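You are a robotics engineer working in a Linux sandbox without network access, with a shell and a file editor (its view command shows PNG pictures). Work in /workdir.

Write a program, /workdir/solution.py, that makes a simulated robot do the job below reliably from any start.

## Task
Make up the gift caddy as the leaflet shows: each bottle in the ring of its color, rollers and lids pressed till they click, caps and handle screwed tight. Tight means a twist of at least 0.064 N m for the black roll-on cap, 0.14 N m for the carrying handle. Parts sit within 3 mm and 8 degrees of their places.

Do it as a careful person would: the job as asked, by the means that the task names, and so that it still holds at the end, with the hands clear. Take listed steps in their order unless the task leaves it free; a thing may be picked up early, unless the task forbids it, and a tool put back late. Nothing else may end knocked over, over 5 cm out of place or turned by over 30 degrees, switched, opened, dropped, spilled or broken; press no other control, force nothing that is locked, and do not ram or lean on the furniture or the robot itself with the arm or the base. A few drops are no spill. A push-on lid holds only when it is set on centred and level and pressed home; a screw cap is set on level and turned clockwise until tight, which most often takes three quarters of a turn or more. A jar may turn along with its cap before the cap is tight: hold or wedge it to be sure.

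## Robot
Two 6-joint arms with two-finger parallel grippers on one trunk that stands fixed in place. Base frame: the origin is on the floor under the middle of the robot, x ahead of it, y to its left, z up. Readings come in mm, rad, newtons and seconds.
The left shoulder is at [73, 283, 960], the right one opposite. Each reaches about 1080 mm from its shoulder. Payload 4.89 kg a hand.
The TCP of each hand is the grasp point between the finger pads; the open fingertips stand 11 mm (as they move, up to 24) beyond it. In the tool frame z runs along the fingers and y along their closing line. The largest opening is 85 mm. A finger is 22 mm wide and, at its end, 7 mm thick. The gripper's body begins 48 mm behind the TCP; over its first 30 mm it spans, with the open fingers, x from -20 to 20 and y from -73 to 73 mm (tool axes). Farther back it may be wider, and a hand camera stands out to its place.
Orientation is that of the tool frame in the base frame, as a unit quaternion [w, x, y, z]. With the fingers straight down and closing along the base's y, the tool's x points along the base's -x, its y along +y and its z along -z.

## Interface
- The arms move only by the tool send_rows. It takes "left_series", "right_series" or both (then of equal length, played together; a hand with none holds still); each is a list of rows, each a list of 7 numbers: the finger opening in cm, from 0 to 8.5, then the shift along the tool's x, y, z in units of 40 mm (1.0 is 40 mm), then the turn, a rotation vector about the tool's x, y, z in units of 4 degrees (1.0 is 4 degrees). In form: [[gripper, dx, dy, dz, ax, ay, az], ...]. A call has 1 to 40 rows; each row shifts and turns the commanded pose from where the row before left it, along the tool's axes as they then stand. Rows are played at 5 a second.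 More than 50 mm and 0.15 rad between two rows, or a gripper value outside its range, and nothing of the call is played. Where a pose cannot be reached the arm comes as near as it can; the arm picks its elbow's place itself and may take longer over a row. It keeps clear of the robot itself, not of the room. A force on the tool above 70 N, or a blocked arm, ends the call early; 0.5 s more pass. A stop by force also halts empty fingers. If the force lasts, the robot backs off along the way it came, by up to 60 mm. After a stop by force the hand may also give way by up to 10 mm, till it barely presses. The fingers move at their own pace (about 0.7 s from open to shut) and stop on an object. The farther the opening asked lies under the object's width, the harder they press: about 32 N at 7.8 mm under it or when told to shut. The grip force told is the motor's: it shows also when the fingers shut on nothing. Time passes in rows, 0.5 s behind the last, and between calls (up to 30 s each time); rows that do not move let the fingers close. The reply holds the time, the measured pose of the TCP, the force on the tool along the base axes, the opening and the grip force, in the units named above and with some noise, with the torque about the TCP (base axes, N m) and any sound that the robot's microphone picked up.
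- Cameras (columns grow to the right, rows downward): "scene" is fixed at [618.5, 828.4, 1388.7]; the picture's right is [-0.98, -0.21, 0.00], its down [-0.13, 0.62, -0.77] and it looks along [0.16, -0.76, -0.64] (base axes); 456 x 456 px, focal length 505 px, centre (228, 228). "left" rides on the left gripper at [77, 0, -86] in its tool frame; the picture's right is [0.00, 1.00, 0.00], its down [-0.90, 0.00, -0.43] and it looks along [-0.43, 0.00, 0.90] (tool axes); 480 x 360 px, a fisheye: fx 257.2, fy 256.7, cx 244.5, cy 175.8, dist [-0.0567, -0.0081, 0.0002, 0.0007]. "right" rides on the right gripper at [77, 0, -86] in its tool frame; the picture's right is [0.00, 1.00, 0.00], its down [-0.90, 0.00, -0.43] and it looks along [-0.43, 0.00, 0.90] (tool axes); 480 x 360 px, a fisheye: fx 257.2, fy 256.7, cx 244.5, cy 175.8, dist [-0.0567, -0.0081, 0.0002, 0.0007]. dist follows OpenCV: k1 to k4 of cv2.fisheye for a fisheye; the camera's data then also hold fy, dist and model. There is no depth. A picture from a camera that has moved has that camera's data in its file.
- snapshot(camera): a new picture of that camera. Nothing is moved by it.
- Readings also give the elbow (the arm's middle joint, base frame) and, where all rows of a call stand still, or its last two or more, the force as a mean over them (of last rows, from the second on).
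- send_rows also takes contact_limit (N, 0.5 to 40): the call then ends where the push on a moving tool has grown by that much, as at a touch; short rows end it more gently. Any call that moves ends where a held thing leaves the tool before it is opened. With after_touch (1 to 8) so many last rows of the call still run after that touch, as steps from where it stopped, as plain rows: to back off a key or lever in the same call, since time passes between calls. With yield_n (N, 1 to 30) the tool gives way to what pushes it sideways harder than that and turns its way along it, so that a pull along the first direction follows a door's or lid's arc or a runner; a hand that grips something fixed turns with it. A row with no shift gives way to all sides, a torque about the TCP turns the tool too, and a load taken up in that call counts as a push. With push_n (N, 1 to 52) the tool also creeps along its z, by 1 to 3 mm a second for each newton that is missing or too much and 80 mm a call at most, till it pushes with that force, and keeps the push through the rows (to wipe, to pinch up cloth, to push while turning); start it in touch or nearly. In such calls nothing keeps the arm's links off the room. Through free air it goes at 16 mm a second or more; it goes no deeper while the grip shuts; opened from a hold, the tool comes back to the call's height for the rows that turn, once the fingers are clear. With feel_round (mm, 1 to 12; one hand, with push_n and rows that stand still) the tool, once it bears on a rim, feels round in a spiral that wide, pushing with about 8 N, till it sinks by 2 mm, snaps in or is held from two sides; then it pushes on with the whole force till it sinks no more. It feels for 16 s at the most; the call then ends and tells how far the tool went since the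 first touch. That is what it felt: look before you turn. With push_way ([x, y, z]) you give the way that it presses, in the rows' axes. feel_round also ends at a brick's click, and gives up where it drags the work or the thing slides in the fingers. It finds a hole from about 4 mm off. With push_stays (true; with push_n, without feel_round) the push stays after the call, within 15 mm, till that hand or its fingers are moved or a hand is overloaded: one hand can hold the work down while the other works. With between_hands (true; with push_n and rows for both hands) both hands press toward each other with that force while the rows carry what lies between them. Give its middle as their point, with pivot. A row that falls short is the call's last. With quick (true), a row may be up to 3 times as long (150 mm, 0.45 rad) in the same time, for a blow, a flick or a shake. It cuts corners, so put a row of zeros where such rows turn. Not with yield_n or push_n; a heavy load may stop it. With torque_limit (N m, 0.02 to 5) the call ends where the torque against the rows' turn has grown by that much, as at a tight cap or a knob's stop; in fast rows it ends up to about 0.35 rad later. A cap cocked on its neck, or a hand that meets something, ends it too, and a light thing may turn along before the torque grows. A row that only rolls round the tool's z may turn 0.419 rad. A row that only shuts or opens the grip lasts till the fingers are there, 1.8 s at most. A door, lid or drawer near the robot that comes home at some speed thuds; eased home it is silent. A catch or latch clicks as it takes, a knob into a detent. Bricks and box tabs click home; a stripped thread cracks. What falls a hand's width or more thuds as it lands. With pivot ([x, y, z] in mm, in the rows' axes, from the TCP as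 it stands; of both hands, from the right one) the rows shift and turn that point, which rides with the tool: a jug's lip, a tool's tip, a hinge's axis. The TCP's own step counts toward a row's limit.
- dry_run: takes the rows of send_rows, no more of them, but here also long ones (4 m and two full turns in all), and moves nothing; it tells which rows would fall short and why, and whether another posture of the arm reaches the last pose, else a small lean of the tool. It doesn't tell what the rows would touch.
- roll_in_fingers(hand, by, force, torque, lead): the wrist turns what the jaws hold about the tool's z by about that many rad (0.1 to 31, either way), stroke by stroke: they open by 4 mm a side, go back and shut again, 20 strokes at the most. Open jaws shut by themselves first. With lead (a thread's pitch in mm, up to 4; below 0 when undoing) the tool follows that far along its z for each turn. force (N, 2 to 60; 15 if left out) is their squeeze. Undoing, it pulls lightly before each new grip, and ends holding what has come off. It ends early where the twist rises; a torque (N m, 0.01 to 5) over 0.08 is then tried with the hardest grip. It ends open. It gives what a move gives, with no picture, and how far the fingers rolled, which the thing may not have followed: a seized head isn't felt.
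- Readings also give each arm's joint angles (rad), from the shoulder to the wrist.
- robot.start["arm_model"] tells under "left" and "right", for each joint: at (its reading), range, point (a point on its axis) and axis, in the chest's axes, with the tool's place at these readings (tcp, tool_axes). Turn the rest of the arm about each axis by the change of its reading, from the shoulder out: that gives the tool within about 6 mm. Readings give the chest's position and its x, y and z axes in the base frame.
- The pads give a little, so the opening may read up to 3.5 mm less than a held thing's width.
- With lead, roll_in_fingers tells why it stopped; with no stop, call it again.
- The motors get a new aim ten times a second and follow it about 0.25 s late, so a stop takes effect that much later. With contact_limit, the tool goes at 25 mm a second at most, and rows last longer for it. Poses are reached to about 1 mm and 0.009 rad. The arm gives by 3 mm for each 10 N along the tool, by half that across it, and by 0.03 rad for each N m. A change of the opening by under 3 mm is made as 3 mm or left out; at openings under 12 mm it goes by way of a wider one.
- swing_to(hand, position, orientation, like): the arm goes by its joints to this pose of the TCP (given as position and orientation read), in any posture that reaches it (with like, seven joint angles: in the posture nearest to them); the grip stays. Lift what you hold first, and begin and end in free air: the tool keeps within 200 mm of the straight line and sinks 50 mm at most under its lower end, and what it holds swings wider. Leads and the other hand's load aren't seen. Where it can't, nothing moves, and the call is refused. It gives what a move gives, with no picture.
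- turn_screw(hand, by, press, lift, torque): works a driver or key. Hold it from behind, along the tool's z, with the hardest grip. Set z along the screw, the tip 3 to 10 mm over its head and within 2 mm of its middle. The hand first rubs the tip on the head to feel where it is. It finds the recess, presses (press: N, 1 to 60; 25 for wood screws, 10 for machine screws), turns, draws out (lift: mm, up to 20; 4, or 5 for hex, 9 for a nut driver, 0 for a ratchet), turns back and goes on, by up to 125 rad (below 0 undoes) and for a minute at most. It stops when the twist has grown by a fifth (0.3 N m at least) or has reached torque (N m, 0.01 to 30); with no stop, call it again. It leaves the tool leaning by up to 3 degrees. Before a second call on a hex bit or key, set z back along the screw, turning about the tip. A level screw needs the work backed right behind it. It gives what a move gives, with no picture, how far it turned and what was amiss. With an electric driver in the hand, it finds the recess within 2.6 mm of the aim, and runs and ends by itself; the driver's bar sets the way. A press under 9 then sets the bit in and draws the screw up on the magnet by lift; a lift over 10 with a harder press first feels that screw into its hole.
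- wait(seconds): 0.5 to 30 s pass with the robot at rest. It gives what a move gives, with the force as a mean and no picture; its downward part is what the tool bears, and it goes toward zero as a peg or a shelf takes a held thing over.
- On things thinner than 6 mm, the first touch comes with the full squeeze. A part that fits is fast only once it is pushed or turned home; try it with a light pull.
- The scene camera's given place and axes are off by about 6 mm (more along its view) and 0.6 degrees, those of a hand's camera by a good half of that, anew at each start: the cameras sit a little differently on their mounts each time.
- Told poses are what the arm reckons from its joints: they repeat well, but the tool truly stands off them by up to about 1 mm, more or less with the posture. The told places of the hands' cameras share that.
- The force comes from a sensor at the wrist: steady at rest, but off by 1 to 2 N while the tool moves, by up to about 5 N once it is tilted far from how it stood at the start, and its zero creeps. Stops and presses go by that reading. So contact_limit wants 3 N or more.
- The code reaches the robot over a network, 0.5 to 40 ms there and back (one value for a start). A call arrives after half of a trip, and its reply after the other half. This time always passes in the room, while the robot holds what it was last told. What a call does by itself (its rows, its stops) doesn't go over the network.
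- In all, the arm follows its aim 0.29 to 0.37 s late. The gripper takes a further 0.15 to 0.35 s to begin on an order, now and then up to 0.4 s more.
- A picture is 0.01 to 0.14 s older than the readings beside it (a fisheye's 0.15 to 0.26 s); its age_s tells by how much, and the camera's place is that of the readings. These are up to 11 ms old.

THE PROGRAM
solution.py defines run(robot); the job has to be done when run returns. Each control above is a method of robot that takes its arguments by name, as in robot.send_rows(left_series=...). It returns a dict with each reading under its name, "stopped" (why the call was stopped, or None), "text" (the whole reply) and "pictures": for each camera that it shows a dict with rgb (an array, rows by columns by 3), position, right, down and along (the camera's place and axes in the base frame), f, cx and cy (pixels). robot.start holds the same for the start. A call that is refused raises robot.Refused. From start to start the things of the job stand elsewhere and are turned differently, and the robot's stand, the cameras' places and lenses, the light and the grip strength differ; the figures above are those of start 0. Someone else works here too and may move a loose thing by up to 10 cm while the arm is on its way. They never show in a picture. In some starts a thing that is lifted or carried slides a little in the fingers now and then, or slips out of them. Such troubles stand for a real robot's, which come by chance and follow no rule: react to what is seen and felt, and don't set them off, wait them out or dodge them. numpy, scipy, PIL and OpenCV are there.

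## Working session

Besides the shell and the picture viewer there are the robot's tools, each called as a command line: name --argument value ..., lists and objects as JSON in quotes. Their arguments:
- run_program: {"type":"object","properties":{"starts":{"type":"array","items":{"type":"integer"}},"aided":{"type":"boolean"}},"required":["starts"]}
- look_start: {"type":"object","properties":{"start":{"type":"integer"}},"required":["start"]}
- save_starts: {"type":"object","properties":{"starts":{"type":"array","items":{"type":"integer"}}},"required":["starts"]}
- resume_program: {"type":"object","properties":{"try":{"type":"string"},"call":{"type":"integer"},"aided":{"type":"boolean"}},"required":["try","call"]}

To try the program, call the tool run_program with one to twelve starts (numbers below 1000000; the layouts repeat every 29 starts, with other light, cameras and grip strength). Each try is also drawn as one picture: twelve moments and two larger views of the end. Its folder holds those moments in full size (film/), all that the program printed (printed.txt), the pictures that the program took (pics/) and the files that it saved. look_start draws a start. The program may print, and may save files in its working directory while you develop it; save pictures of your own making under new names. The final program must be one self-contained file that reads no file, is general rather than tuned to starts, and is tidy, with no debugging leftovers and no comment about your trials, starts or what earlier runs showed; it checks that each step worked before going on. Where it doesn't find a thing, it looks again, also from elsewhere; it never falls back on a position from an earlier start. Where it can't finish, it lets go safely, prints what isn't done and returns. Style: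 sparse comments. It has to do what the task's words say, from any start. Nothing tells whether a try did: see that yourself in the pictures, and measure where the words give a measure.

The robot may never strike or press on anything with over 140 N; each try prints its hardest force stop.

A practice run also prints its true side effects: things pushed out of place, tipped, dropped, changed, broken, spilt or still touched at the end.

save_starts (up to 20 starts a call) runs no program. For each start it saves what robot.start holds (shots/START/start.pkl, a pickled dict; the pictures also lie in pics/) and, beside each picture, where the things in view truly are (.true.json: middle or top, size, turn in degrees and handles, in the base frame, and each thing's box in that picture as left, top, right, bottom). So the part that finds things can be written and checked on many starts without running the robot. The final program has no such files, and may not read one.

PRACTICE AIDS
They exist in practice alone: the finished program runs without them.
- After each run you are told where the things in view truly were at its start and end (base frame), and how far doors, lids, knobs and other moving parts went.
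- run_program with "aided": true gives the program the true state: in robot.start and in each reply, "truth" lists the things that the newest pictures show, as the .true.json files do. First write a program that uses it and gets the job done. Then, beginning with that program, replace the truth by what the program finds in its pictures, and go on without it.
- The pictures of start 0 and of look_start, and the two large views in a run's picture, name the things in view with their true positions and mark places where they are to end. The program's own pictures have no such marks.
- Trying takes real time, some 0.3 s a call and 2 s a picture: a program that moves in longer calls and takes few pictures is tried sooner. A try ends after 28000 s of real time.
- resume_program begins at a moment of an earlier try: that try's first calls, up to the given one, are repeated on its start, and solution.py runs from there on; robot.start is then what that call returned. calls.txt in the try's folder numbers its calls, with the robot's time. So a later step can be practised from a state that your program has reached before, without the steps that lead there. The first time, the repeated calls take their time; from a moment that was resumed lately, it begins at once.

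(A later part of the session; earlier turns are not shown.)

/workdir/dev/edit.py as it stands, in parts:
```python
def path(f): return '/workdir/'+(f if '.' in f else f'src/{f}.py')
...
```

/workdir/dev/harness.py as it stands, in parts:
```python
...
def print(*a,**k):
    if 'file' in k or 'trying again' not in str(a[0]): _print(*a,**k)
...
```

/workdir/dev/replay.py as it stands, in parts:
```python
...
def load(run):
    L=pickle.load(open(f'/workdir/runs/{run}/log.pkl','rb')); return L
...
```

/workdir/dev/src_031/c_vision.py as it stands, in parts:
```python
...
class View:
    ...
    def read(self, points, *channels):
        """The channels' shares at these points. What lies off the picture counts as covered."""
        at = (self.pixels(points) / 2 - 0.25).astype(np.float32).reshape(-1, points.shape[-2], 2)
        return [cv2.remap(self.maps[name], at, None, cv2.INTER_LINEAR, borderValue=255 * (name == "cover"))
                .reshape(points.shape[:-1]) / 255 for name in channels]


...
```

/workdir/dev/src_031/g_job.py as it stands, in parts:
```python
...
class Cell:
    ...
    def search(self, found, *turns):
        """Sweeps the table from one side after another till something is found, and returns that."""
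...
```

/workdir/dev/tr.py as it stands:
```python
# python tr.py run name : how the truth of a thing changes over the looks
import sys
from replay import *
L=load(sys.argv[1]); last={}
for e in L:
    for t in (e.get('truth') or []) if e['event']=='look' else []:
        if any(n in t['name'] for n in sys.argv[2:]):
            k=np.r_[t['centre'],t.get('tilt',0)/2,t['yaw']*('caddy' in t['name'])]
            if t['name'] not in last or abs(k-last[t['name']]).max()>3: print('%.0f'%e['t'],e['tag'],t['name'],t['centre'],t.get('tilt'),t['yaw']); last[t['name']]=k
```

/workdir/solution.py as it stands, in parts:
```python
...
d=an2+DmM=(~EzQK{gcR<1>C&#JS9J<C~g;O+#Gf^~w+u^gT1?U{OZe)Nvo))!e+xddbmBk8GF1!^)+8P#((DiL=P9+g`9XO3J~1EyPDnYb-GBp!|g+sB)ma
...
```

run_program --starts '[113,114,115,116,117,118,119,120,121,122,123,124]' --aided true

```text
start 113: the program ran to its end; ended at 1893 s after 1100 calls; force stops 0; side effects: none; picture: runs/031_start113/film.png
truly, at the start (base frame, mm): caddy block middle [820.0, -4.0, 752.0], turned 74.0 degrees; lavender roll-on bottle middle [915.0, 255.0, 787.0], turned -122.0 degrees; tea tree roll-on bottle middle [852.0, 370.0, 787.0], turned 147.0 degrees; rose roll-on bottle middle [926.0, 192.0, 787.0], turned -55.0 degrees; citrus roll-on bottle middle [968.0, 292.0, 777.0], turned 58.0 degrees; honey balm pot middle [836.0, -203.0, 767.0], turned -95.0 degrees; honey balm pot middle [673.0, -253.0, 757.0], turned -48.0 degrees; honey balm pot middle [821.0, -351.0, 767.0], turned -91.0 degrees; small honey dipper middle [903.0, -228.0, 794.0], turned -91.0 degrees; ball roller middle [775.0, 403.0, 748.0], turned -141.0 degrees; black roll-on cap middle [760.0, 346.0, 765.0], turned 32.0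 degrees; ball roller middle [844.0, 263.0, 758.0], turned 73.0 degrees; black roll-on cap middle [716.0, 408.0, 755.0], turned 145.0 degrees; ball roller middle [835.0, 329.0, 758.0], turned 102.0 degrees; black roll-on cap middle [768.0, 243.0, 765.0], turned -85.0 degrees; ball roller middle [733.0, 191.0, 765.0], turned -90.0 degrees
truly, at the end (base frame, mm): caddy block middle [820.0, -3.0, 752.0], turned 73.0 degrees; lavender roll-on bottle middle [753.0, -70.0, 786.0], turned -132.0 degrees; tea tree roll-on bottle middle [767.0, -17.0, 786.0], turned 82.0 degrees; rose roll-on bottle middle [785.0, 37.0, 786.0], turned -116.0 degrees; citrus roll-on bottle middle [801.0, 91.0, 786.0], turned 14.0 degrees; honey balm pot middle [864.0, -17.0, 766.0], turned -92.0 degrees; honey balm pot middle [843.0, -86.0, 766.0], turned -30.0 degrees; honey balm pot middle [885.0, 54.0, 766.0], turned -62.0 degrees; small honey dipper middle [849.0, 84.0, 794.0], turned -72.0 degrees; black roll-on cap middle [767.0, -17.0, 827.0], turned -170.0 degrees; black roll-on cap middle [801.0, 91.0, 827.0], turned -142.0 degrees; black roll-on cap middle [753.0, -70.0, 827.0], turned 65.0 degrees; black roll-on cap middle [785.0, 37.0, 827.0], turned -113.0 degrees; gold balm lid middle [843.0, -86.0, 781.0], turned 124.0 degrees; gold balm lid middle [864.0, -17.0, 781.0], turned -79.0 degrees; gold balm lid middle [885.0, 54.0, 781.0], turned 83.0 degrees
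The caddy is made up.
['the fingers missed the roller', 'the roller is not where it was']

start 114: the program ran to its end; ended at 2461 s after 1422 calls; force stops 0; side effects: balm pot1 on the floor; picture: runs/031_start114/film.png
truly, at the start (base frame, mm): caddy block middle [789.0, 27.0, 752.0], turned -179.0 degrees; lavender roll-on bottle middle [975.0, 234.0, 753.0], turned -89.0 degrees; tea tree roll-on bottle middle [846.0, 372.0, 787.0], turned 117.0 degrees; rose roll-on bottle middle [945.0, 302.0, 777.0], turned 139.0 degrees; citrus roll-on bottle middle [899.0, 331.0, 787.0], turned 163.0 degrees; honey balm pot middle [813.0, -200.0, 767.0], turned -90.0 degrees; honey balm pot middle [678.0, -304.0, 764.0], turned 99.0 degrees; honey balm pot middle [821.0, -419.0, 757.0], turned 80.0 degrees; small honey dipper middle [893.0, -225.0, 794.0], turned -90.0 degrees; ball roller middle [793.0, 273.0, 758.0], turned -37.0 degrees; black roll-on cap middle [752.0, 415.0, 755.0], turned -67.0 degrees; ball roller middle [700.0, 298.0, 758.0], turned -43.0 degrees; black roll-on cap middle [846.0, 318.0, 765.0], turned -13.0 degrees; ball roller middle [794.0, 378.0, 758.0], turned 1.0 degrees; black roll-on cap middle [856.0, 255.0, 765.0], turned -155.0 degrees; ball roller middle [802.0, 146.0, 748.0], turned -80.0 degrees
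truly, at the end (base frame, mm): caddy block middle [788.0, 27.0, 752.0], turned -179.0 degrees; lavender roll-on bottle middle [873.0, -18.0, 786.0], turned -121.0 degrees; tea tree roll-on bottle middle [817.0, -18.0, 786.0], turned 89.0 degrees; rose roll-on bottle middle [761.0, -19.0, 786.0], turned 114.0 degrees; citrus roll-on bottle middle [705.0, -21.0, 786.0], turned 120.0 degrees; honey balm pot middle [787.0, 73.0, 766.0], turned -62.0 degrees; honey balm pot middle [389.0, -237.0, 17.0], turned -143.0 degrees; honey balm pot middle [859.0, 75.0, 766.0], turned 128.0 degrees; small honey dipper middle [697.0, 29.0, 794.0], turned -30.0 degrees; black roll-on cap middle [705.0, -21.0, 827.0], turned 9.0 degrees; black roll-on cap middle [873.0, -18.0, 827.0], turned 135.0 degrees; black roll-on cap middle [761.0, -19.0, 827.0], turned 14.0 degrees; black roll-on cap middle [817.0, -18.0, 827.0], turned 29.0 degrees; gold balm lid middle [859.0, 75.0, 781.0], turned -74.0 degrees; gold balm lid middle [642.0, -290.0, 746.0], turned -167.0 degrees; gold balm lid middle [787.0, 73.0, 781.0], turned -86.0 degrees
Not done: pot, lid
['stopped in row 2 (right hand): the held thing left the tool; the commanded pose is now the measured one', 'the roller slipped out of the fingers', 'the pot slipped out of the fingers', 'no pot was found', 'no pot was found', 'no pot was found']

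start 115: the program ran to its end; ended at 1868 s after 1130 calls; force stops 0; side effects: none; picture: runs/031_start115/film.png
truly, at the start (base frame, mm): caddy block middle [735.0, 56.0, 752.0], turned 3.0 degrees; lavender roll-on bottle middle [885.0, 242.0, 787.0], turned -51.0 degrees; tea tree roll-on bottle middle [841.0, 354.0, 787.0], turned 45.0 degrees; rose roll-on bottle middle [976.0, 289.0, 753.0], turned -91.0 degrees; citrus roll-on bottle middle [960.0, 367.0, 777.0], turned 17.0 degrees; honey balm pot middle [650.0, -146.0, 757.0], turned -128.0 degrees; honey balm pot middle [813.0, -225.0, 767.0], turned -90.0 degrees; honey balm pot middle [828.0, -329.0, 767.0], turned 173.0 degrees; small honey dipper middle [893.0, -175.0, 794.0], turned -90.0 degrees; ball roller middle [769.0, 362.0, 758.0], turned 77.0 degrees; black roll-on cap middle [842.0, 400.0, 765.0], turned -173.0 degrees; ball roller middle [703.0, 326.0, 758.0], turned -24.0 degrees; black roll-on cap middle [704.0, 473.0, 753.0], turned -172.0 degrees; ball roller middle [819.0, 471.0, 748.0], turned 9.0 degrees; black roll-on cap middle [916.0, 426.0, 765.0], turned -138.0 degrees; ball roller middle [769.0, 211.0, 758.0], turned 169.0 degrees
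truly, at the end (base frame, mm): caddy block middle [736.0, 56.0, 752.0], turned 3.0 degrees; lavender roll-on bottle middle [650.0, 96.0, 786.0], turned -78.0 degrees; tea tree roll-on bottle middle [705.0, 100.0, 786.0], turned 33.0 degrees; rose roll-on bottle middle [761.0, 103.0, 786.0], turned 94.0 degrees; citrus roll-on bottle middle [817.0, 106.0, 786.0], turned -10.0 degrees; honey balm pot middle [738.0, 9.0, 766.0], turned -112.0 degrees; honey balm pot middle [809.0, 14.0, 766.0], turned -82.0 degrees; honey balm pot middle [666.0, 6.0, 766.0], turned -157.0 degrees; small honey dipper middle [828.0, 58.0, 794.0], turned -57.0 degrees; black roll-on cap middle [650.0, 96.0, 827.0], turned -29.0 degrees; black roll-on cap middle [817.0, 106.0, 827.0], turned -7.0 degrees; black roll-on cap middle [761.0, 103.0, 827.0], turned -2.0 degrees; black roll-on cap middle [705.0, 100.0, 827.0], turned -88.0 degrees; gold balm lid middle [666.0, 6.0, 781.0], turned -77.0 degrees; gold balm lid middle [738.0, 9.0, 781.0], turned -138.0 degrees; gold balm lid middle [809.0, 14.0, 781.0], turned -22.0 degrees
The caddy is made up.
['the bottle is not where it was']

start 116: the program ran to its end; ended at 1945 s after 1197 calls; force stops 0; side effects: none; picture: runs/031_start116/film.png
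truly, at the start (base frame, mm): caddy block middle [844.0, 55.0, 752.0], turned 48.0 degrees; lavender roll-on bottle middle [886.0, 297.0, 787.0], turned -90.0 degrees; tea tree roll-on bottle middle [785.0, 476.0, 777.0], turned -64.0 degrees; rose roll-on bottle middle [945.0, 253.0, 777.0], turned -39.0 degrees; citrus roll-on bottle middle [958.0, 335.0, 777.0], turned 166.0 degrees; honey balm pot middle [957.0, -270.0, 757.0], turned -130.0 degrees; honey balm pot middle [813.0, -225.0, 767.0], turned -90.0 degrees; honey balm pot middle [832.0, -388.0, 757.0], turned -153.0 degrees; small honey dipper middle [893.0, -175.0, 794.0], turned -90.0 degrees; ball roller middle [752.0, 340.0, 758.0], turned 61.0 degrees; black roll-on cap middle [713.0, 459.0, 755.0], turned -20.0 degrees; ball roller middle [843.0, 364.0, 758.0], turned 1.0 degrees; black roll-on cap middle [752.0, 381.0, 765.0], turned -2.0 degrees; ball roller middle [704.0, 397.0, 758.0], turned -54.0 degrees; black roll-on cap middle [808.0, 297.0, 765.0], turned -90.0 degrees; ball roller middle [766.0, 241.0, 758.0], turned 37.0 degrees
truly, at the end (base frame, mm): caddy block middle [844.0, 55.0, 752.0], turned 48.0 degrees; lavender roll-on bottle middle [753.0, 23.0, 786.0], turned -105.0 degrees; tea tree roll-on bottle middle [791.0, 65.0, 786.0], turned -80.0 degrees; rose roll-on bottle middle [829.0, 107.0, 786.0], turned -37.0 degrees; citrus roll-on bottle middle [867.0, 148.0, 786.0], turned 165.0 degrees; honey balm pot middle [878.0, 24.0, 766.0], turned -116.0 degrees; honey balm pot middle [830.0, -29.0, 766.0], turned -73.0 degrees; honey balm pot middle [927.0, 78.0, 766.0], turned -106.0 degrees; small honey dipper middle [907.0, 121.0, 794.0], turned -86.0 degrees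; black roll-on cap middle [829.0, 107.0, 827.0], turned 58.0 degrees; black roll-on cap middle [867.0, 148.0, 827.0], turned 69.0 degrees; black roll-on cap middle [791.0, 65.0, 827.0], turned 76.0 degrees; black roll-on cap middle [753.0, 23.0, 827.0], turned -161.0 degrees; gold balm lid middle [927.0, 78.0, 781.0], turned -56.0 degrees; gold balm lid middle [830.0, -29.0, 781.0], turned -99.0 degrees; gold balm lid middle [878.0, 24.0, 781.0], turned -35.0 degrees
The caddy is made up.
['the dipper is not where it was']

start 117: the program ran to its end; ended at 2242 s after 1317 calls; force stops 0; side effects: none; picture: runs/031_start117/film.png
truly, at the start (base frame, mm): caddy block middle [804.0, -29.0, 752.0], turned 22.0 degrees; lavender roll-on bottle middle [942.0, 200.0, 777.0], turned -156.0 degrees; tea tree roll-on bottle middle [812.0, 277.0, 787.0], turned -39.0 degrees; rose roll-on bottle middle [974.0, 273.0, 753.0], turned 90.0 degrees; citrus roll-on bottle middle [981.0, 156.0, 753.0], turned -79.0 degrees; honey balm pot middle [813.0, -250.0, 767.0], turned -90.0 degrees; honey balm pot middle [661.0, -243.0, 757.0], turned 75.0 degrees; honey balm pot middle [813.0, -400.0, 767.0], turned -90.0 degrees; small honey dipper middle [893.0, -275.0, 794.0], turned -90.0 degrees; ball roller middle [911.0, 372.0, 748.0], turned -161.0 degrees; black roll-on cap middle [792.0, 371.0, 753.0], turned 8.0 degrees; ball roller middle [808.0, 235.0, 758.0], turned -165.0 degrees; black roll-on cap middle [721.0, 384.0, 755.0], turned 59.0 degrees; ball roller middle [772.0, 221.0, 758.0], turned -32.0 degrees; black roll-on cap middle [729.0, 277.0, 765.0], turned 168.0 degrees; ball roller middle [755.0, 130.0, 758.0], turned -73.0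 degrees
truly, at the end (base frame, mm): caddy block middle [804.0, -29.0, 752.0], turned 22.0 degrees; lavender roll-on bottle middle [709.0, -19.0, 786.0], turned 173.0 degrees; tea tree roll-on bottle middle [761.0, 3.0, 786.0], turned -50.0 degrees; rose roll-on bottle middle [813.0, 23.0, 786.0], turned -107.0 degrees; citrus roll-on bottle middle [865.0, 44.0, 786.0], turned -179.0 degrees; honey balm pot middle [755.0, -99.0, 766.0], turned -76.0 degrees; honey balm pot middle [889.0, -45.0, 766.0], turned 90.0 degrees; honey balm pot middle [821.0, -72.0, 766.0], turned -71.0 degrees; small honey dipper middle [890.0, 3.0, 794.0], turned -21.0 degrees; black roll-on cap middle [865.0, 44.0, 827.0], turned 120.0 degrees; black roll-on cap middle [709.0, -19.0, 827.0], turned -164.0 degrees; black roll-on cap middle [813.0, 23.0, 827.0], turned -28.0 degrees; black roll-on cap middle [761.0, 3.0, 827.0], turned 27.0 degrees; gold balm lid middle [889.0, -45.0, 781.0], turned -89.0 degrees; gold balm lid middle [821.0, -72.0, 781.0], turned -167.0 degrees; gold balm lid middle [755.0, -99.0, 781.0], turned -25.0 degrees
The caddy is made up.
['the bottle is not where it was', 'the handle does not find its seat']

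start 118: the program ran to its end; ended at 1949 s after 1178 calls; force stops 0; side effects: none; picture: runs/031_start118/film.png
truly, at the start (base frame, mm): caddy block middle [793.0, -21.0, 752.0], turned -21.0 degrees; lavender roll-on bottle middle [1014.0, 258.0, 777.0], turned -133.0 degrees; tea tree roll-on bottle middle [902.0, 352.0, 787.0], turned 96.0 degrees; rose roll-on bottle middle [1006.0, 194.0, 777.0], turned 4.0 degrees; citrus roll-on bottle middle [992.0, 325.0, 777.0], turned 28.0 degrees; honey balm pot middle [713.0, -271.0, 757.0], turned -1.0 degrees; honey balm pot middle [997.0, -212.0, 763.0], turned -113.0 degrees; honey balm pot middle [850.0, -427.0, 757.0], turned -120.0 degrees; small honey dipper middle [943.0, -225.0, 794.0], turned -90.0 degrees; ball roller middle [838.0, 421.0, 748.0], turned 71.0 degrees; black roll-on cap middle [957.0, 415.0, 755.0], turned -103.0 degrees; ball roller middle [826.0, 480.0, 748.0], turned -51.0 degrees; black roll-on cap middle [833.0, 352.0, 765.0], turned 41.0 degrees; ball roller middle [775.0, 410.0, 748.0], turned 36.0 degrees; black roll-on cap middle [761.0, 280.0, 765.0], turned -47.0 degrees; ball roller middle [803.0, 168.0, 758.0], turned -8.0 degrees
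truly, at the end (base frame, mm): caddy block middle [794.0, -22.0, 752.0], turned -21.0 degrees; lavender roll-on bottle middle [732.0, 51.0, 786.0], turned -134.0 degrees; tea tree roll-on bottle middle [783.0, 31.0, 786.0], turned 81.0 degrees; rose roll-on bottle middle [836.0, 12.0, 786.0], turned -7.0 degrees; citrus roll-on bottle middle [889.0, -10.0, 786.0], turned 12.0 degrees; honey balm pot middle [710.0, -39.0, 766.0], turned 8.0 degrees; honey balm pot middle [777.0, -65.0, 766.0], turned -94.0 degrees; small honey dipper middle [878.0, -58.0, 794.0], turned -56.0 degrees; black roll-on cap middle [783.0, 31.0, 827.0], turned -21.0 degrees; black roll-on cap middle [732.0, 51.0, 827.0], turned -164.0 degrees; black roll-on cap middle [836.0, 12.0, 827.0], turned 33.0 degrees; black roll-on cap middle [889.0, -10.0, 827.0], turned 160.0 degrees; gold balm lid middle [777.0, -65.0, 781.0], turned -77.0 degrees; gold balm lid middle [710.0, -39.0, 781.0], turned -74.0 degrees; gold balm lid middle [845.0, -91.0, 781.0], turned -108.0 degrees; carrying handle middle [794.0, -22.0, 820.0], turned -166.0 degrees
The caddy is made up.
['the cap is not where it was', 'the pot does not find its seat']

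start 119: the program ran to its end; ended at 1885 s after 1130 calls; force stops 0; side effects: none; picture: runs/031_start119/film.png
truly, at the start (base frame, mm): caddy block middle [775.0, 54.0, 752.0], turned 39.0 degrees; lavender roll-on bottle middle [944.0, 276.0, 777.0], turned 127.0 degrees; tea tree roll-on bottle middle [841.0, 457.0, 777.0], turned 149.0 degrees; rose roll-on bottle middle [979.0, 300.0, 753.0], turned 87.0 degrees; citrus roll-on bottle middle [886.0, 353.0, 787.0], turned -90.0 degrees; honey balm pot middle [804.0, -156.0, 767.0], turned -87.0 degrees; honey balm pot middle [808.0, -231.0, 767.0], turned -87.0 degrees; honey balm pot middle [743.0, -377.0, 757.0], turned -157.0 degrees; small honey dipper middle [885.0, -177.0, 794.0], turned -87.0 degrees; ball roller middle [765.0, 312.0, 758.0], turned -70.0 degrees; black roll-on cap middle [704.0, 465.0, 755.0], turned 68.0 degrees; ball roller middle [727.0, 317.0, 758.0], turned -106.0 degrees; black roll-on cap middle [834.0, 354.0, 765.0], turned -44.0 degrees; ball roller middle [765.0, 401.0, 758.0], turned -73.0 degrees; black roll-on cap middle [841.0, 297.0, 765.0], turned -27.0 degrees; ball roller middle [733.0, 241.0, 765.0], turned -90.0 degrees
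truly, at the end (base frame, mm): caddy block middle [775.0, 54.0, 752.0], turned 39.0 degrees; lavender roll-on bottle middle [682.0, 37.0, 786.0], turned 115.0 degrees; tea tree roll-on bottle middle [725.0, 71.0, 786.0], turned 126.0 degrees; rose roll-on bottle middle [769.0, 107.0, 786.0], turned 76.0 degrees; citrus roll-on bottle middle [811.0, 143.0, 786.0], turned -111.0 degrees; honey balm pot middle [804.0, 18.0, 766.0], turned -87.0 degrees; honey balm pot middle [749.0, -28.0, 766.0], turned -71.0 degrees; honey balm pot middle [859.0, 64.0, 766.0], turned -95.0 degrees; small honey dipper middle [848.0, 109.0, 794.0], turned -21.0 degrees; black roll-on cap middle [811.0, 143.0, 827.0], turned 151.0 degrees; black roll-on cap middle [725.0, 71.0, 827.0], turned 84.0 degrees; black roll-on cap middle [769.0, 107.0, 827.0], turned 128.0 degrees; black roll-on cap middle [682.0, 37.0, 827.0], turned 71.0 degrees; gold balm lid middle [804.0, 18.0, 781.0], turned -72.0 degrees; gold balm lid middle [859.0, 64.0, 781.0], turned -55.0 degrees; gold balm lid middle [749.0, -28.0, 781.0], turned -58.0 degrees
The caddy is made up.
[]

start 120: the program ran to its end; ended at 1859 s after 1157 calls; force stops 0; side effects: none; picture: runs/031_start120/film.png
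truly, at the start (base frame, mm): caddy block middle [807.0, -26.0, 752.0], turned -11.0 degrees; lavender roll-on bottle middle [980.0, 204.0, 765.0], turned -26.0 degrees; tea tree roll-on bottle middle [718.0, 411.0, 777.0], turned -172.0 degrees; rose roll-on bottle middle [886.0, 191.0, 787.0], turned -90.0 degrees; citrus roll-on bottle middle [976.0, 293.0, 753.0], turned -85.0 degrees; honey balm pot middle [960.0, -274.0, 757.0], turned -118.0 degrees; honey balm pot middle [817.0, -203.0, 767.0], turned 84.0 degrees; honey balm pot middle [812.0, -411.0, 763.0], turned -86.0 degrees; small honey dipper middle [900.0, -226.0, 794.0], turned -89.0 degrees; ball roller middle [850.0, 414.0, 748.0], turned 4.0 degrees; black roll-on cap middle [829.0, 333.0, 765.0], turned 116.0 degrees; ball roller middle [761.0, 246.0, 758.0], turned 2.0 degrees; black roll-on cap middle [765.0, 363.0, 765.0], turned -118.0 degrees; ball roller middle [772.0, 307.0, 758.0], turned -21.0 degrees; black roll-on cap middle [808.0, 247.0, 765.0], turned -90.0 degrees; ball roller middle [835.0, 163.0, 758.0], turned -19.0 degrees
truly, at the end (base frame, mm): caddy block middle [807.0, -25.0, 752.0], turned -11.0 degrees; lavender roll-on bottle middle [734.0, 37.0, 786.0], turned -44.0 degrees; tea tree roll-on bottle middle [789.0, 26.0, 786.0], turned 152.0 degrees; rose roll-on bottle middle [843.0, 15.0, 786.0], turned -96.0 degrees; citrus roll-on bottle middle [899.0, 4.0, 786.0], turned -143.0 degrees; honey balm pot middle [798.0, -70.0, 766.0], turned -102.0 degrees; honey balm pot middle [727.0, -56.0, 766.0], turned 98.0 degrees; honey balm pot middle [869.0, -84.0, 766.0], turned 2.0 degrees; small honey dipper middle [897.0, -45.0, 794.0], turned -46.0 degrees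; black roll-on cap middle [789.0, 26.0, 827.0], turned -96.0 degrees; black roll-on cap middle [734.0, 37.0, 827.0], turned 45.0 degrees; black roll-on cap middle [899.0, 4.0, 827.0], turned 80.0 degrees; black roll-on cap middle [843.0, 15.0, 827.0], turned 26.0 degrees; gold balm lid middle [727.0, -56.0, 781.0], turned -86.0 degrees; gold balm lid middle [869.0, -84.0, 781.0], turned -165.0 degrees; gold balm lid middle [798.0, -70.0, 781.0], turned 4.0 degrees
The caddy is made up.
[]

start 121: the program ran to its end; ended at 2013 s after 1248 calls; force stops 0; side effects: none; picture: runs/031_start121/film.png
truly, at the start (base frame, mm): caddy block middle [782.0, -65.0, 752.0], turned 147.0 degrees; lavender roll-on bottle middle [903.0, 228.0, 787.0], turned 114.0 degrees; tea tree roll-on bottle middle [914.0, 334.0, 787.0], turned 145.0 degrees; rose roll-on bottle middle [947.0, 173.0, 777.0], turned -76.0 degrees; citrus roll-on bottle middle [961.0, 234.0, 777.0], turned 132.0 degrees; honey balm pot middle [948.0, -314.0, 762.0], turned 114.0 degrees; honey balm pot middle [813.0, -325.0, 767.0], turned -90.0 degrees; honey balm pot middle [792.0, -488.0, 757.0], turned -122.0 degrees; small honey dipper middle [893.0, -275.0, 794.0], turned -90.0 degrees; ball roller middle [829.0, 201.0, 758.0], turned 36.0 degrees; black roll-on cap middle [722.0, 377.0, 755.0], turned -119.0 degrees; ball roller middle [752.0, 269.0, 758.0], turned -3.0 degrees; black roll-on cap middle [797.0, 374.0, 753.0], turned 180.0 degrees; ball roller middle [771.0, 198.0, 758.0], turned -58.0 degrees; black roll-on cap middle [858.0, 381.0, 755.0], turned 161.0 degrees; ball roller middle [733.0, 141.0, 765.0], turned -90.0 degrees
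truly, at the end (base frame, mm): caddy block middle [782.0, -64.0, 752.0], turned 147.0 degrees; lavender roll-on bottle middle [827.0, -148.0, 786.0], turned 85.0 degrees; tea tree roll-on bottle middle [780.0, -118.0, 786.0], turned 105.0 degrees; rose roll-on bottle middle [734.0, -87.0, 786.0], turned -109.0 degrees; citrus roll-on bottle middle [686.0, -57.0, 786.0], turned 99.0 degrees; honey balm pot middle [747.0, 14.0, 766.0], turned 146.0 degrees; honey balm pot middle [807.0, -25.0, 766.0], turned -77.0 degrees; honey balm pot middle [867.0, -65.0, 766.0], turned -88.0 degrees; small honey dipper middle [706.0, -12.0, 794.0], turned -57.0 degrees; black roll-on cap middle [827.0, -148.0, 827.0], turned 23.0 degrees; black roll-on cap middle [734.0, -87.0, 827.0], turned -49.0 degrees; black roll-on cap middle [780.0, -118.0, 827.0], turned -58.0 degrees; black roll-on cap middle [686.0, -57.0, 827.0], turned -48.0 degrees; gold balm lid middle [747.0, 14.0, 781.0], turned -174.0 degrees; gold balm lid middle [867.0, -65.0, 781.0], turned -116.0 degrees; gold balm lid middle [807.0, -25.0, 781.0], turned -65.0 degrees
The caddy is made up.
['the lid slipped out of the fingers', 'the handle does not find its seat']

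start 122: the program ran to its end; ended at 1954 s after 1191 calls; force stops 0; side effects: none; picture: runs/031_start122/film.png
truly, at the start (base frame, mm): caddy block middle [842.0, 44.0, 752.0], turned 169.0 degrees; lavender roll-on bottle middle [1028.0, 286.0, 753.0], turned -92.0 degrees; tea tree roll-on bottle middle [786.0, 417.0, 777.0], turned 103.0 degrees; rose roll-on bottle middle [936.0, 191.0, 787.0], turned -90.0 degrees; citrus roll-on bottle middle [1024.0, 196.0, 766.0], turned 124.0 degrees; honey balm pot middle [863.0, -200.0, 767.0], turned -90.0 degrees; honey balm pot middle [1004.0, -319.0, 757.0], turned 135.0 degrees; honey balm pot middle [863.0, -350.0, 767.0], turned -90.0 degrees; small honey dipper middle [943.0, -225.0, 794.0], turned -90.0 degrees; ball roller middle [808.0, 291.0, 758.0], turned 6.0 degrees; black roll-on cap middle [817.0, 374.0, 765.0], turned -2.0 degrees; ball roller middle [895.0, 275.0, 758.0], turned -37.0 degrees; black roll-on cap middle [931.0, 411.0, 755.0], turned -55.0 degrees; ball roller middle [807.0, 238.0, 758.0], turned -83.0 degrees; black roll-on cap middle [752.0, 236.0, 765.0], turned -17.0 degrees; ball roller middle [783.0, 191.0, 765.0], turned -90.0 degrees
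truly, at the end (base frame, mm): caddy block middle [843.0, 44.0, 752.0], turned 169.0 degrees; lavender roll-on bottle middle [917.0, -17.0, 786.0], turned 170.0 degrees; tea tree roll-on bottle middle [862.0, -6.0, 786.0], turned 87.0 degrees; rose roll-on bottle middle [806.0, 4.0, 786.0], turned -108.0 degrees; citrus roll-on bottle middle [751.0, 16.0, 786.0], turned 135.0 degrees; honey balm pot middle [923.0, 75.0, 766.0], turned -80.0 degrees; honey balm pot middle [852.0, 90.0, 766.0], turned 146.0 degrees; honey balm pot middle [782.0, 104.0, 766.0], turned -62.0 degrees; small honey dipper middle [752.0, 65.0, 794.0], turned -18.0 degrees; black roll-on cap middle [917.0, -17.0, 827.0], turned 134.0 degrees; black roll-on cap middle [751.0, 16.0, 827.0], turned 18.0 degrees; black roll-on cap middle [862.0, -6.0, 827.0], turned 150.0 degrees; black roll-on cap middle [806.0, 4.0, 827.0], turned 83.0 degrees; gold balm lid middle [923.0, 75.0, 781.0], turned -165.0 degrees; gold balm lid middle [782.0, 104.0, 781.0], turned -24.0 degrees; gold balm lid middle [852.0, 90.0, 782.0], turned 0.0 degrees
The caddy is made up.
[]

start 123: the program ran to its end; ended at 1887 s after 1111 calls; force stops 0; side effects: none; picture: runs/031_start123/film.png
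truly, at the start (base frame, mm): caddy block middle [789.0, 49.0, 752.0], turned 42.0 degrees; lavender roll-on bottle middle [886.0, 297.0, 787.0], turned -90.0 degrees; tea tree roll-on bottle middle [705.0, 363.0, 787.0], turned -161.0 degrees; rose roll-on bottle middle [963.0, 289.0, 764.0], turned -66.0 degrees; citrus roll-on bottle middle [981.0, 346.0, 753.0], turned -90.0 degrees; honey balm pot middle [958.0, -266.0, 757.0], turned 176.0 degrees; honey balm pot middle [815.0, -198.0, 767.0], turned 135.0 degrees; honey balm pot middle [831.0, -333.0, 767.0], turned 50.0 degrees; small honey dipper middle [893.0, -175.0, 794.0], turned -90.0 degrees; ball roller middle [762.0, 387.0, 758.0], turned 68.0 degrees; black roll-on cap middle [712.0, 474.0, 755.0], turned -138.0 degrees; ball roller middle [864.0, 472.0, 748.0], turned -51.0 degrees; black roll-on cap middle [778.0, 439.0, 765.0], turned 121.0 degrees; ball roller middle [758.0, 350.0, 758.0], turned 83.0 degrees; black roll-on cap middle [701.0, 292.0, 765.0], turned -30.0 degrees; ball roller middle [733.0, 241.0, 765.0], turned -90.0 degrees
truly, at the end (base frame, mm): caddy block middle [789.0, 49.0, 752.0], turned 42.0 degrees; lavender roll-on bottle middle [695.0, 28.0, 786.0], turned -117.0 degrees; tea tree roll-on bottle middle [737.0, 65.0, 786.0], turned -179.0 degrees; rose roll-on bottle middle [779.0, 102.0, 786.0], turned -19.0 degrees; citrus roll-on bottle middle [821.0, 139.0, 786.0], turned -118.0 degrees; honey balm pot middle [874.0, 63.0, 766.0], turned 176.0 degrees; honey balm pot middle [821.0, 15.0, 766.0], turned 149.0 degrees; honey balm pot middle [767.0, -32.0, 766.0], turned 62.0 degrees; small honey dipper middle [860.0, 109.0, 794.0], turned -101.0 degrees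; black roll-on cap middle [821.0, 139.0, 827.0], turned -11.0 degrees; black roll-on cap middle [695.0, 28.0, 827.0], turned -109.0 degrees; black roll-on cap middle [737.0, 65.0, 827.0], turned 137.0 degrees; black roll-on cap middle [779.0, 102.0, 827.0], turned 86.0 degrees; gold balm lid middle [767.0, -32.0, 781.0], turned -91.0 degrees; gold balm lid middle [821.0, 15.0, 781.0], turned 24.0 degrees; gold balm lid middle [874.0, 63.0, 781.0], turned 5.0 degrees
The caddy is made up.
[]

start 124: the program ran to its end; ended at 2402 s after 1396 calls; force stops 0; side effects: none; picture: runs/031_start124/film.png
truly, at the start (base frame, mm): caddy block middle [799.0, -9.0, 752.0], turned -35.0 degrees; lavender roll-on bottle middle [936.0, 247.0, 787.0], turned -90.0 degrees; tea tree roll-on bottle middle [816.0, 346.0, 787.0], turned 100.0 degrees; rose roll-on bottle middle [992.0, 219.0, 777.0], turned 51.0 degrees; citrus roll-on bottle middle [1033.0, 291.0, 753.0], turned 104.0 degrees; honey balm pot middle [863.0, -200.0, 767.0], turned -90.0 degrees; honey balm pot middle [863.0, -275.0, 767.0], turned -90.0 degrees; honey balm pot middle [787.0, -336.0, 767.0], turned -20.0 degrees; small honey dipper middle [943.0, -225.0, 794.0], turned -90.0 degrees; ball roller middle [850.0, 402.0, 748.0], turned 102.0 degrees; black roll-on cap middle [932.0, 403.0, 755.0], turned -1.0 degrees; ball roller middle [859.0, 255.0, 758.0], turned 50.0 degrees; black roll-on cap middle [770.0, 422.0, 755.0], turned -19.0 degrees; ball roller middle [1036.0, 330.0, 748.0], turned 160.0 degrees; black roll-on cap middle [906.0, 297.0, 765.0], turned -170.0 degrees; ball roller middle [821.0, 165.0, 758.0], turned 99.0 degrees
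truly, at the end (base frame, mm): caddy block middle [799.0, -9.0, 752.0], turned -35.0 degrees; lavender roll-on bottle middle [757.0, 76.0, 786.0], turned -103.0 degrees; tea tree roll-on bottle middle [803.0, 45.0, 786.0], turned 76.0 degrees; rose roll-on bottle middle [848.0, 12.0, 786.0], turned 43.0 degrees; citrus roll-on bottle middle [894.0, -21.0, 786.0], turned 139.0 degrees; honey balm pot middle [831.0, -88.0, 766.0], turned -77.0 degrees; honey balm pot middle [773.0, -46.0, 766.0], turned -73.0 degrees; honey balm pot middle [715.0, -5.0, 766.0], turned 10.0 degrees; small honey dipper middle [873.0, -64.0, 794.0], turned -86.0 degrees; black roll-on cap middle [894.0, -21.0, 827.0], turned 72.0 degrees; black roll-on cap middle [848.0, 12.0, 827.0], turned 119.0 degrees; black roll-on cap middle [803.0, 45.0, 827.0], turned -24.0 degrees; black roll-on cap middle [757.0, 76.0, 827.0], turned 80.0 degrees; gold balm lid middle [773.0, -46.0, 781.0], turned -86.0 degrees; gold balm lid middle [831.0, -88.0, 781.0], turned -19.0 degrees; gold balm lid middle [715.0, -5.0, 781.0], turned -140.0 degrees
The caddy is made up.
['the roller is not where it was', 'the handle does not find its seat', 'the handle does not find its seat']
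```

View /workdir/runs/031_start113/film.png

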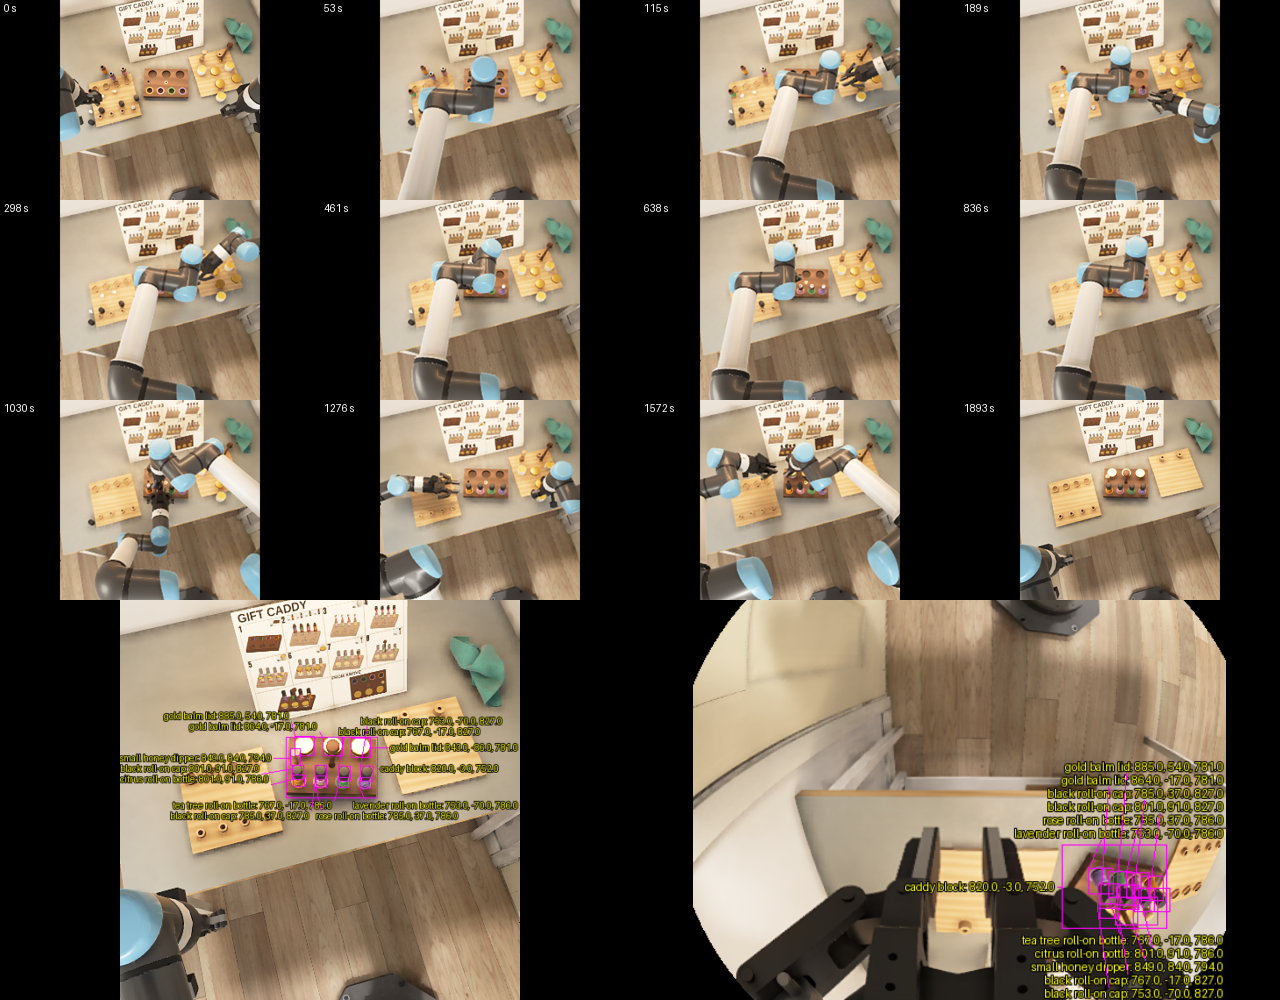

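```bash
cd /workdir/dev; cat > summ.py <<'E'
# one line a try: twists at the end of each screwing, clicks, probes needed, the handle's truth
import sys,re,os,pickle,numpy as np
for run in sorted(os.listdir('/workdir/runs')):
    if not any(run.startswith(a) for a in sys.argv[1:]) or not os.path.exists(f'/workdir/runs/{run}/log.txt'): continue
    T=open(f'/workdir/runs/{run}/log.txt').read().split('\n'); tw=[]; last=None; pr={}; kind=None; n=0; mer=[]
    for l in T:
        if ' -- ' in l:
            if last: tw.append(last); last=None
            if n: pr.setdefault(kind,[]).append(n)
            kind=re.search(r'(\w+) \(',l)[1]; n=0; z=0
        if m:=re.search(r'stroke ([\d.]+)\+([\d.]+) twist (\S+)',l): last='%.1f:%s'%(float(m[1])+float(m[2]),m[3][1:])
        if m:=re.search(r'probe \w \[[^,]*,[^,]*, ([\d.]+)',l):
            if z==0 or float(m[1])>z+2: n+=1
            z=float(m[1])
        if m:=re.search(r'merit (\S+)',l): mer.append(float(m[1]))
    if last: tw.append(last)
    L=pickle.load(open(f'/workdir/runs/{run}/log.pkl','rb')); H=[(t['centre'][2],t['tilt']) for e in L if e['event']=='look' for t in e['truth'] or [] if 'handle' in t['name'] and e['tag'] in('audit','screw','confirm')]
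    print(run[9:],*tw,'snaps',sum('snap' in l or 'click' in l for l in T),'|',*[k[0]+''.join(map(lambda x:str(x) if x<10 else 'X',v)) for k,v in pr.items()],'| merit',min(mer),H[-1:],T[-2][7:])
E
python summ.py 031; cat tr3.log | tail -2
```

```text
113 9.7:.45 9.7:.50 9.5:.24 9.7:.18 25.1:.21 snaps 7 | b1111 r1111 c1111 p111 l111 d1 h1 | merit 0.69 [] real 3649 cpu 90
114 9.5:.39 9.5:.13 9.5:.29 9.9:.57 25.1:.31 snaps 6 | b1111 r1111 c1111 p14 l21 d1 h1 | merit 0.58 [] real 4403 cpu 155
115 9.7:.25 9.5:.28 9.7:.18 9.7:.38 25.1:.39 snaps 7 | b1111 r1111 c1111 p111 l111 d1 h1 | merit 0.58 [] real 3663 cpu 94
116 9.7:.45 9.5:.17 9.4:.22 9.5:.47 25.1:.48 snaps 7 | b1111 r1111 c1112 p111 l111 d1 h1 | merit 0.65 [] real 3877 cpu 89
117 9.7:.31 9.7:.26 9.7:.26 9.5:.58 25.3:.33 snaps 7 | b1111 r1111 c1112 p111 l111 d1 h86 | merit 0.66 [] real 4239 cpu 148
118 9.9:.47 9.7:.18 9.7:.38 9.5:.41 25.3:.40 snaps 7 | b1111 r1111 c1111 p1171 l111 d1 h5 | merit 0.54 [] real 3835 cpu 90
119 9.4:.24 9.7:.21 9.7:.32 9.5:.24 25.1:.27 snaps 7 | b1111 r1111 c1111 p111 l111 d1 h1 | merit 0.54 [] real 3655 cpu 98
120 9.7:.17 9.7:.28 9.5:.18 9.5:.29 25.3:.31 snaps 7 | b1111 r1111 c1111 p212 l111 d1 h1 | merit 0.46 [] real 3650 cpu 99
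121 9.5:.50 9.5:.29 9.7:.38 9.5:.17 25.3:.25 snaps 7 | b1111 r1111 c1111 p111 l111 d1 h11 | merit 0.78 [] real 3949 cpu 96
122 9.5:.49 9.5:.13 10.0:.48 9.7:.39 25.1:.38 snaps 7 | b1111 r1113 c1111 p111 l111 d1 h9 | merit 0.77 [] real 3900 cpu 97
123 9.7:.40 9.7:.38 9.7:.42 9.5:.23 25.1:.30 snaps 7 | b1111 r1111 c1111 p111 l111 d1 h2 | merit 0.57 [] real 3695 cpu 94
124 9.7:.42 9.7:.41 9.5:.45 9.4:.22 25.3:.40 snaps 7 | b1111 r1111 c1111 p111 l111 d1 h111 | merit 0.42 [] real 4540 cpu 143
38752 0.90 [0.993 0.123]
43476 [0.95  0.106]
```

```bash
cd /workdir/dev; export OPENBLAS_NUM_THREADS=1; grep -h "crack\|thud" ../runs/031*/log.txt | cut -c1-200 | head; grep -B7 -A2 "TROUBLE" ../runs/031_start114/log.txt | cut -c1-230 | head -48; python tr.py 031_start114 pot | awk '$1>1000' | head -0; grep -h "confirm" ../runs/031*/log.txt | awk '$NF<0.75' | cut -c1-120 | sort -k3 | head -50
```

```text
 624.3    #335 travel l [707.1, 371.3, 914.2] F [0.8, -0.5, -0.2] Tz -0.03 w 14.5 thud stopped in row 13 (left hand): the held thing left the tool; the comma
1570.9    #887 travel r [715.7, -219.3, 935.9] F [1.2, 0.2, -0.6] Tz 0.0 w 36.4 thud, thud stopped in row 7 (right hand): the held thing left the tool; the comma
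 318.7    #177 probe l [705.4, -20.0, 814.6] F [0.57, -0.66, -0.39] Tz 0.0 w 26.0  
 321.2    #178 probe l [705.5, -20.1, 802.0] F [0.65, -0.64, -0.37] Tz 0.0 w 26.0  
 325.2  confirm bottle [-0.89, -0.12, 0.08] tilt 0.3 agree 0.58 merit 1.14
 325.2 -- citrus bottle (84, 46) real 506 cpu 38
 325.2 -- lavender roller (-84, 46) real 506 cpu 38
 339.4 pick right roller [791.1, 272.7, 758.0] [-0.61, -0.8, 0.0] lean 45 open 34
 346.9    #193 pick r [782.9, 261.5, 786.2] F [-2.43, 0.21, 4.2] Tz -0.25 w 8.0  stopped in row 2 (right hand): the held thing left the tool; the comma
 346.9 TROUBLE stopped in row 2 (right hand): the held thing left the tool; the commanded pose is now the measured one
 349.6 -- lavender roller (-84, 46) real 537 cpu 39
 369.2 pick left roller [793.0, 274.5, 758.0] [-0.65, -0.76, 0.0] lean 45 open 34
--
 576.2    #320 press r [762.1, -18.7, 861.0] F [-1.67, -1.34, 21.54] Tz 0.0 w 0.0  
 577.8    #321 press r [763.1, -18.5, 859.6] F [-0.51, -1.14, 25.22] Tz 0.0 w 0.0 snap 
 579.9    #322 press r [760.5, -19.0, 892.6] F [0.47, 0.06, -0.29] Tz -0.03 w 0.0  
 579.9 -- citrus roller (84, 46) real 864 cpu 47
 605.1 pick left roller [801.5, 146.0, 748.0] [-0.99, -0.17, 0.0] lean 0 open 40
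 616.0  got 22.4
 624.3    #335 travel l [707.1, 371.3, 914.2] F [0.8, -0.5, -0.2] Tz -0.03 w 14.5 thud stopped in row 13 (left hand): the held thing left the tool; the comma
 624.3 TROUBLE the roller slipped out of the fingers
 627.0 -- citrus roller (84, 46) real 944 cpu 64
 664.8 pick left roller [834.4, 255.9, 758.0] [0.17, 0.99, -0.0] lean 0 open 40
--
1539.3    #871 probe r [787.0, 74.7, 793.2] F [1.41, -0.5, -1.29] Tz 0.02 w 44.0  
1543.3  confirm pot [-0.62, 0.75, 0.11] tilt 0.8 agree 0.86 merit 1.15
1543.3 -- pot (0, -46) real 2981 cpu 105
1543.3 -- pot (72, -46) real 2981 cpu 105
1558.1 pick right pot [676.9, -303.3, 764.2] [-0.43, 0.01, 0.9] lean 25 open 62
1568.8  got 43.5
1570.9    #887 travel r [715.7, -219.3, 935.9] F [1.2, 0.2, -0.6] Tz 0.0 w 36.4 thud, thud stopped in row 7 (right hand): the held thing left the tool; the comma
1570.9 TROUBLE the pot slipped out of the fingers
1573.6 -- pot (72, -46) real 3024 cpu 106
1759.4 TROUBLE no pot was found
1767.0 -- pot (72, -46) real 3280 cpu 121
1878.3 TROUBLE no pot was found
1885.8 -- pot (72, -46) real 3437 cpu 131
1997.4 TROUBLE no pot was found
2005.2 -- lid (-72, -46) real 3592 cpu 142
2019.6 pick left lid [732.9, -199.8, 756.0] [0.0, -0.0, 1.0] lean 15 open 67.5
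--
2069.7    #1198 press l [860.2, 74.7, 812.3] F [-1.02, -0.06, 8.07] Tz -0.03 w 0.0  
2071.2    #1199 press l [860.0, 74.8, 812.1] F [0.19, -0.48, 12.99] Tz -0.03 w 0.0  
2072.8    #1200 press l [860.4, 74.6, 811.8] F [-3.02, 0.62, 18.11] Tz -0.02 w 0.0  
2074.3    #1201 press l [860.2, 74.8, 810.7] F [-2.12, 0.27, 20.31] Tz -0.04 w 0.0 snap 
2076.4    #1202 press l [859.6, 74.8, 841.8] F [-0.37, -0.49, -0.53] Tz -0.06 w 0.0  
2076.4 -- lid (0, -46) real 3734 cpu 144
2086.2 pick right lid [647.9, -215.6, 746.0] [0.0, -0.0, 1.0] lean 0 open 67.5
2095.7 TROUBLE the fingers missed the lid
2101.1 -- lid (0, -46) real 3770 cpu 145
1849.9  confirm cap [-0.12, -0.61, -1.44] tilt 0.7 agree 0.42 merit 0.58
1838.6  confirm cap [-0.16, 0.15, -3.49] tilt 0.2 agree 0.32 merit 0.48
2351.5  confirm cap [-0.8, -0.1, -0.36] tilt 1.9 agree 0.29 merit 0.42
2362.8  confirm cap [0.14, -0.41, -0.31] tilt 1.2 agree 0.38 merit 0.53
1849.9  confirm cap [0.15, 0.17, -0.43] tilt 0.5 agree 0.48 merit 0.70
1831.2  confirm cap [0.54, -0.46, -1.7] tilt 0.5 agree 0.28 merit 0.46
1885.7  confirm dipper [-0.15, 0.31, 0.66] tilt 0.6 agree 0.57 merit 0.69
1867.6  confirm dipper [-0.45, -0.09, 1.64] tilt 1.4 agree 0.46 merit 0.54
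1938.8  confirm dipper [-0.68, 0.21, -0.2] tilt 1.1 agree 0.54 merit 0.71
2379.7  confirm dipper [-0.75, 0.74, 0.19] tilt 1.9 agree 0.45 merit 0.53
2213.8  confirm dipper [0.02, 1.09, -0.75] tilt 1.7 agree 0.45 merit 0.58
1868.8  confirm dipper [0.06, 0.27, 0.82] tilt 0.8 agree 0.49 merit 0.57
2236.1  confirm dipper [0.32, 0.65, -0.11] tilt 0.9 agree 0.64 merit 0.67
1926.7  confirm dipper [1.15, 1.03, -1.28] tilt 2.1 agree 0.47 merit 0.54
1689.0  confirm handle [-0.03, -0.47, -1.12] tilt 1.2 agree 0.46 merit 0.74
1938.8  confirm handle [-0.03, 0.04, -0.7] tilt 0.3 agree 0.48 merit 0.65
2392.9  confirm handle [-0.1, 0.54, 0.11] tilt 0.2 agree 0.50 merit 0.71
2236.1  confirm handle [-0.28, 0.07, -0.29] tilt 0.2 agree 0.53 merit 0.66
1880.8  confirm handle [-0.5, -0.21, -0.18] tilt 0.5 agree 0.56 merit 0.64
1885.7  confirm handle [0.13, 0.07, -0.03] tilt 0.6 agree 0.54 merit 0.72
1860.8  confirm handle [0.42, 0.12, -0.33] tilt 0.8 agree 0.57 merit 0.73Traceback (most recent call last):
  File "/workdir/dev/tr.py", line 9, in <module>
    if t['name'] not in last or abs(k-last[t['name']]).max()>3: print('%.0f'%e['t'],e['tag'],t['name'],t['centre'],t.get('tilt'),t['yaw']); last[t['name']]=k
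                                                                ~~~~~^^^^^^^^^^^^^^^^^^^^^^^^^^^^^^^^^^^^^^^^^^^^^^^^^^^^^^^^^^^^^^^^^^^^^
BrokenPipeError: [Errno 32] Broken pipe
```

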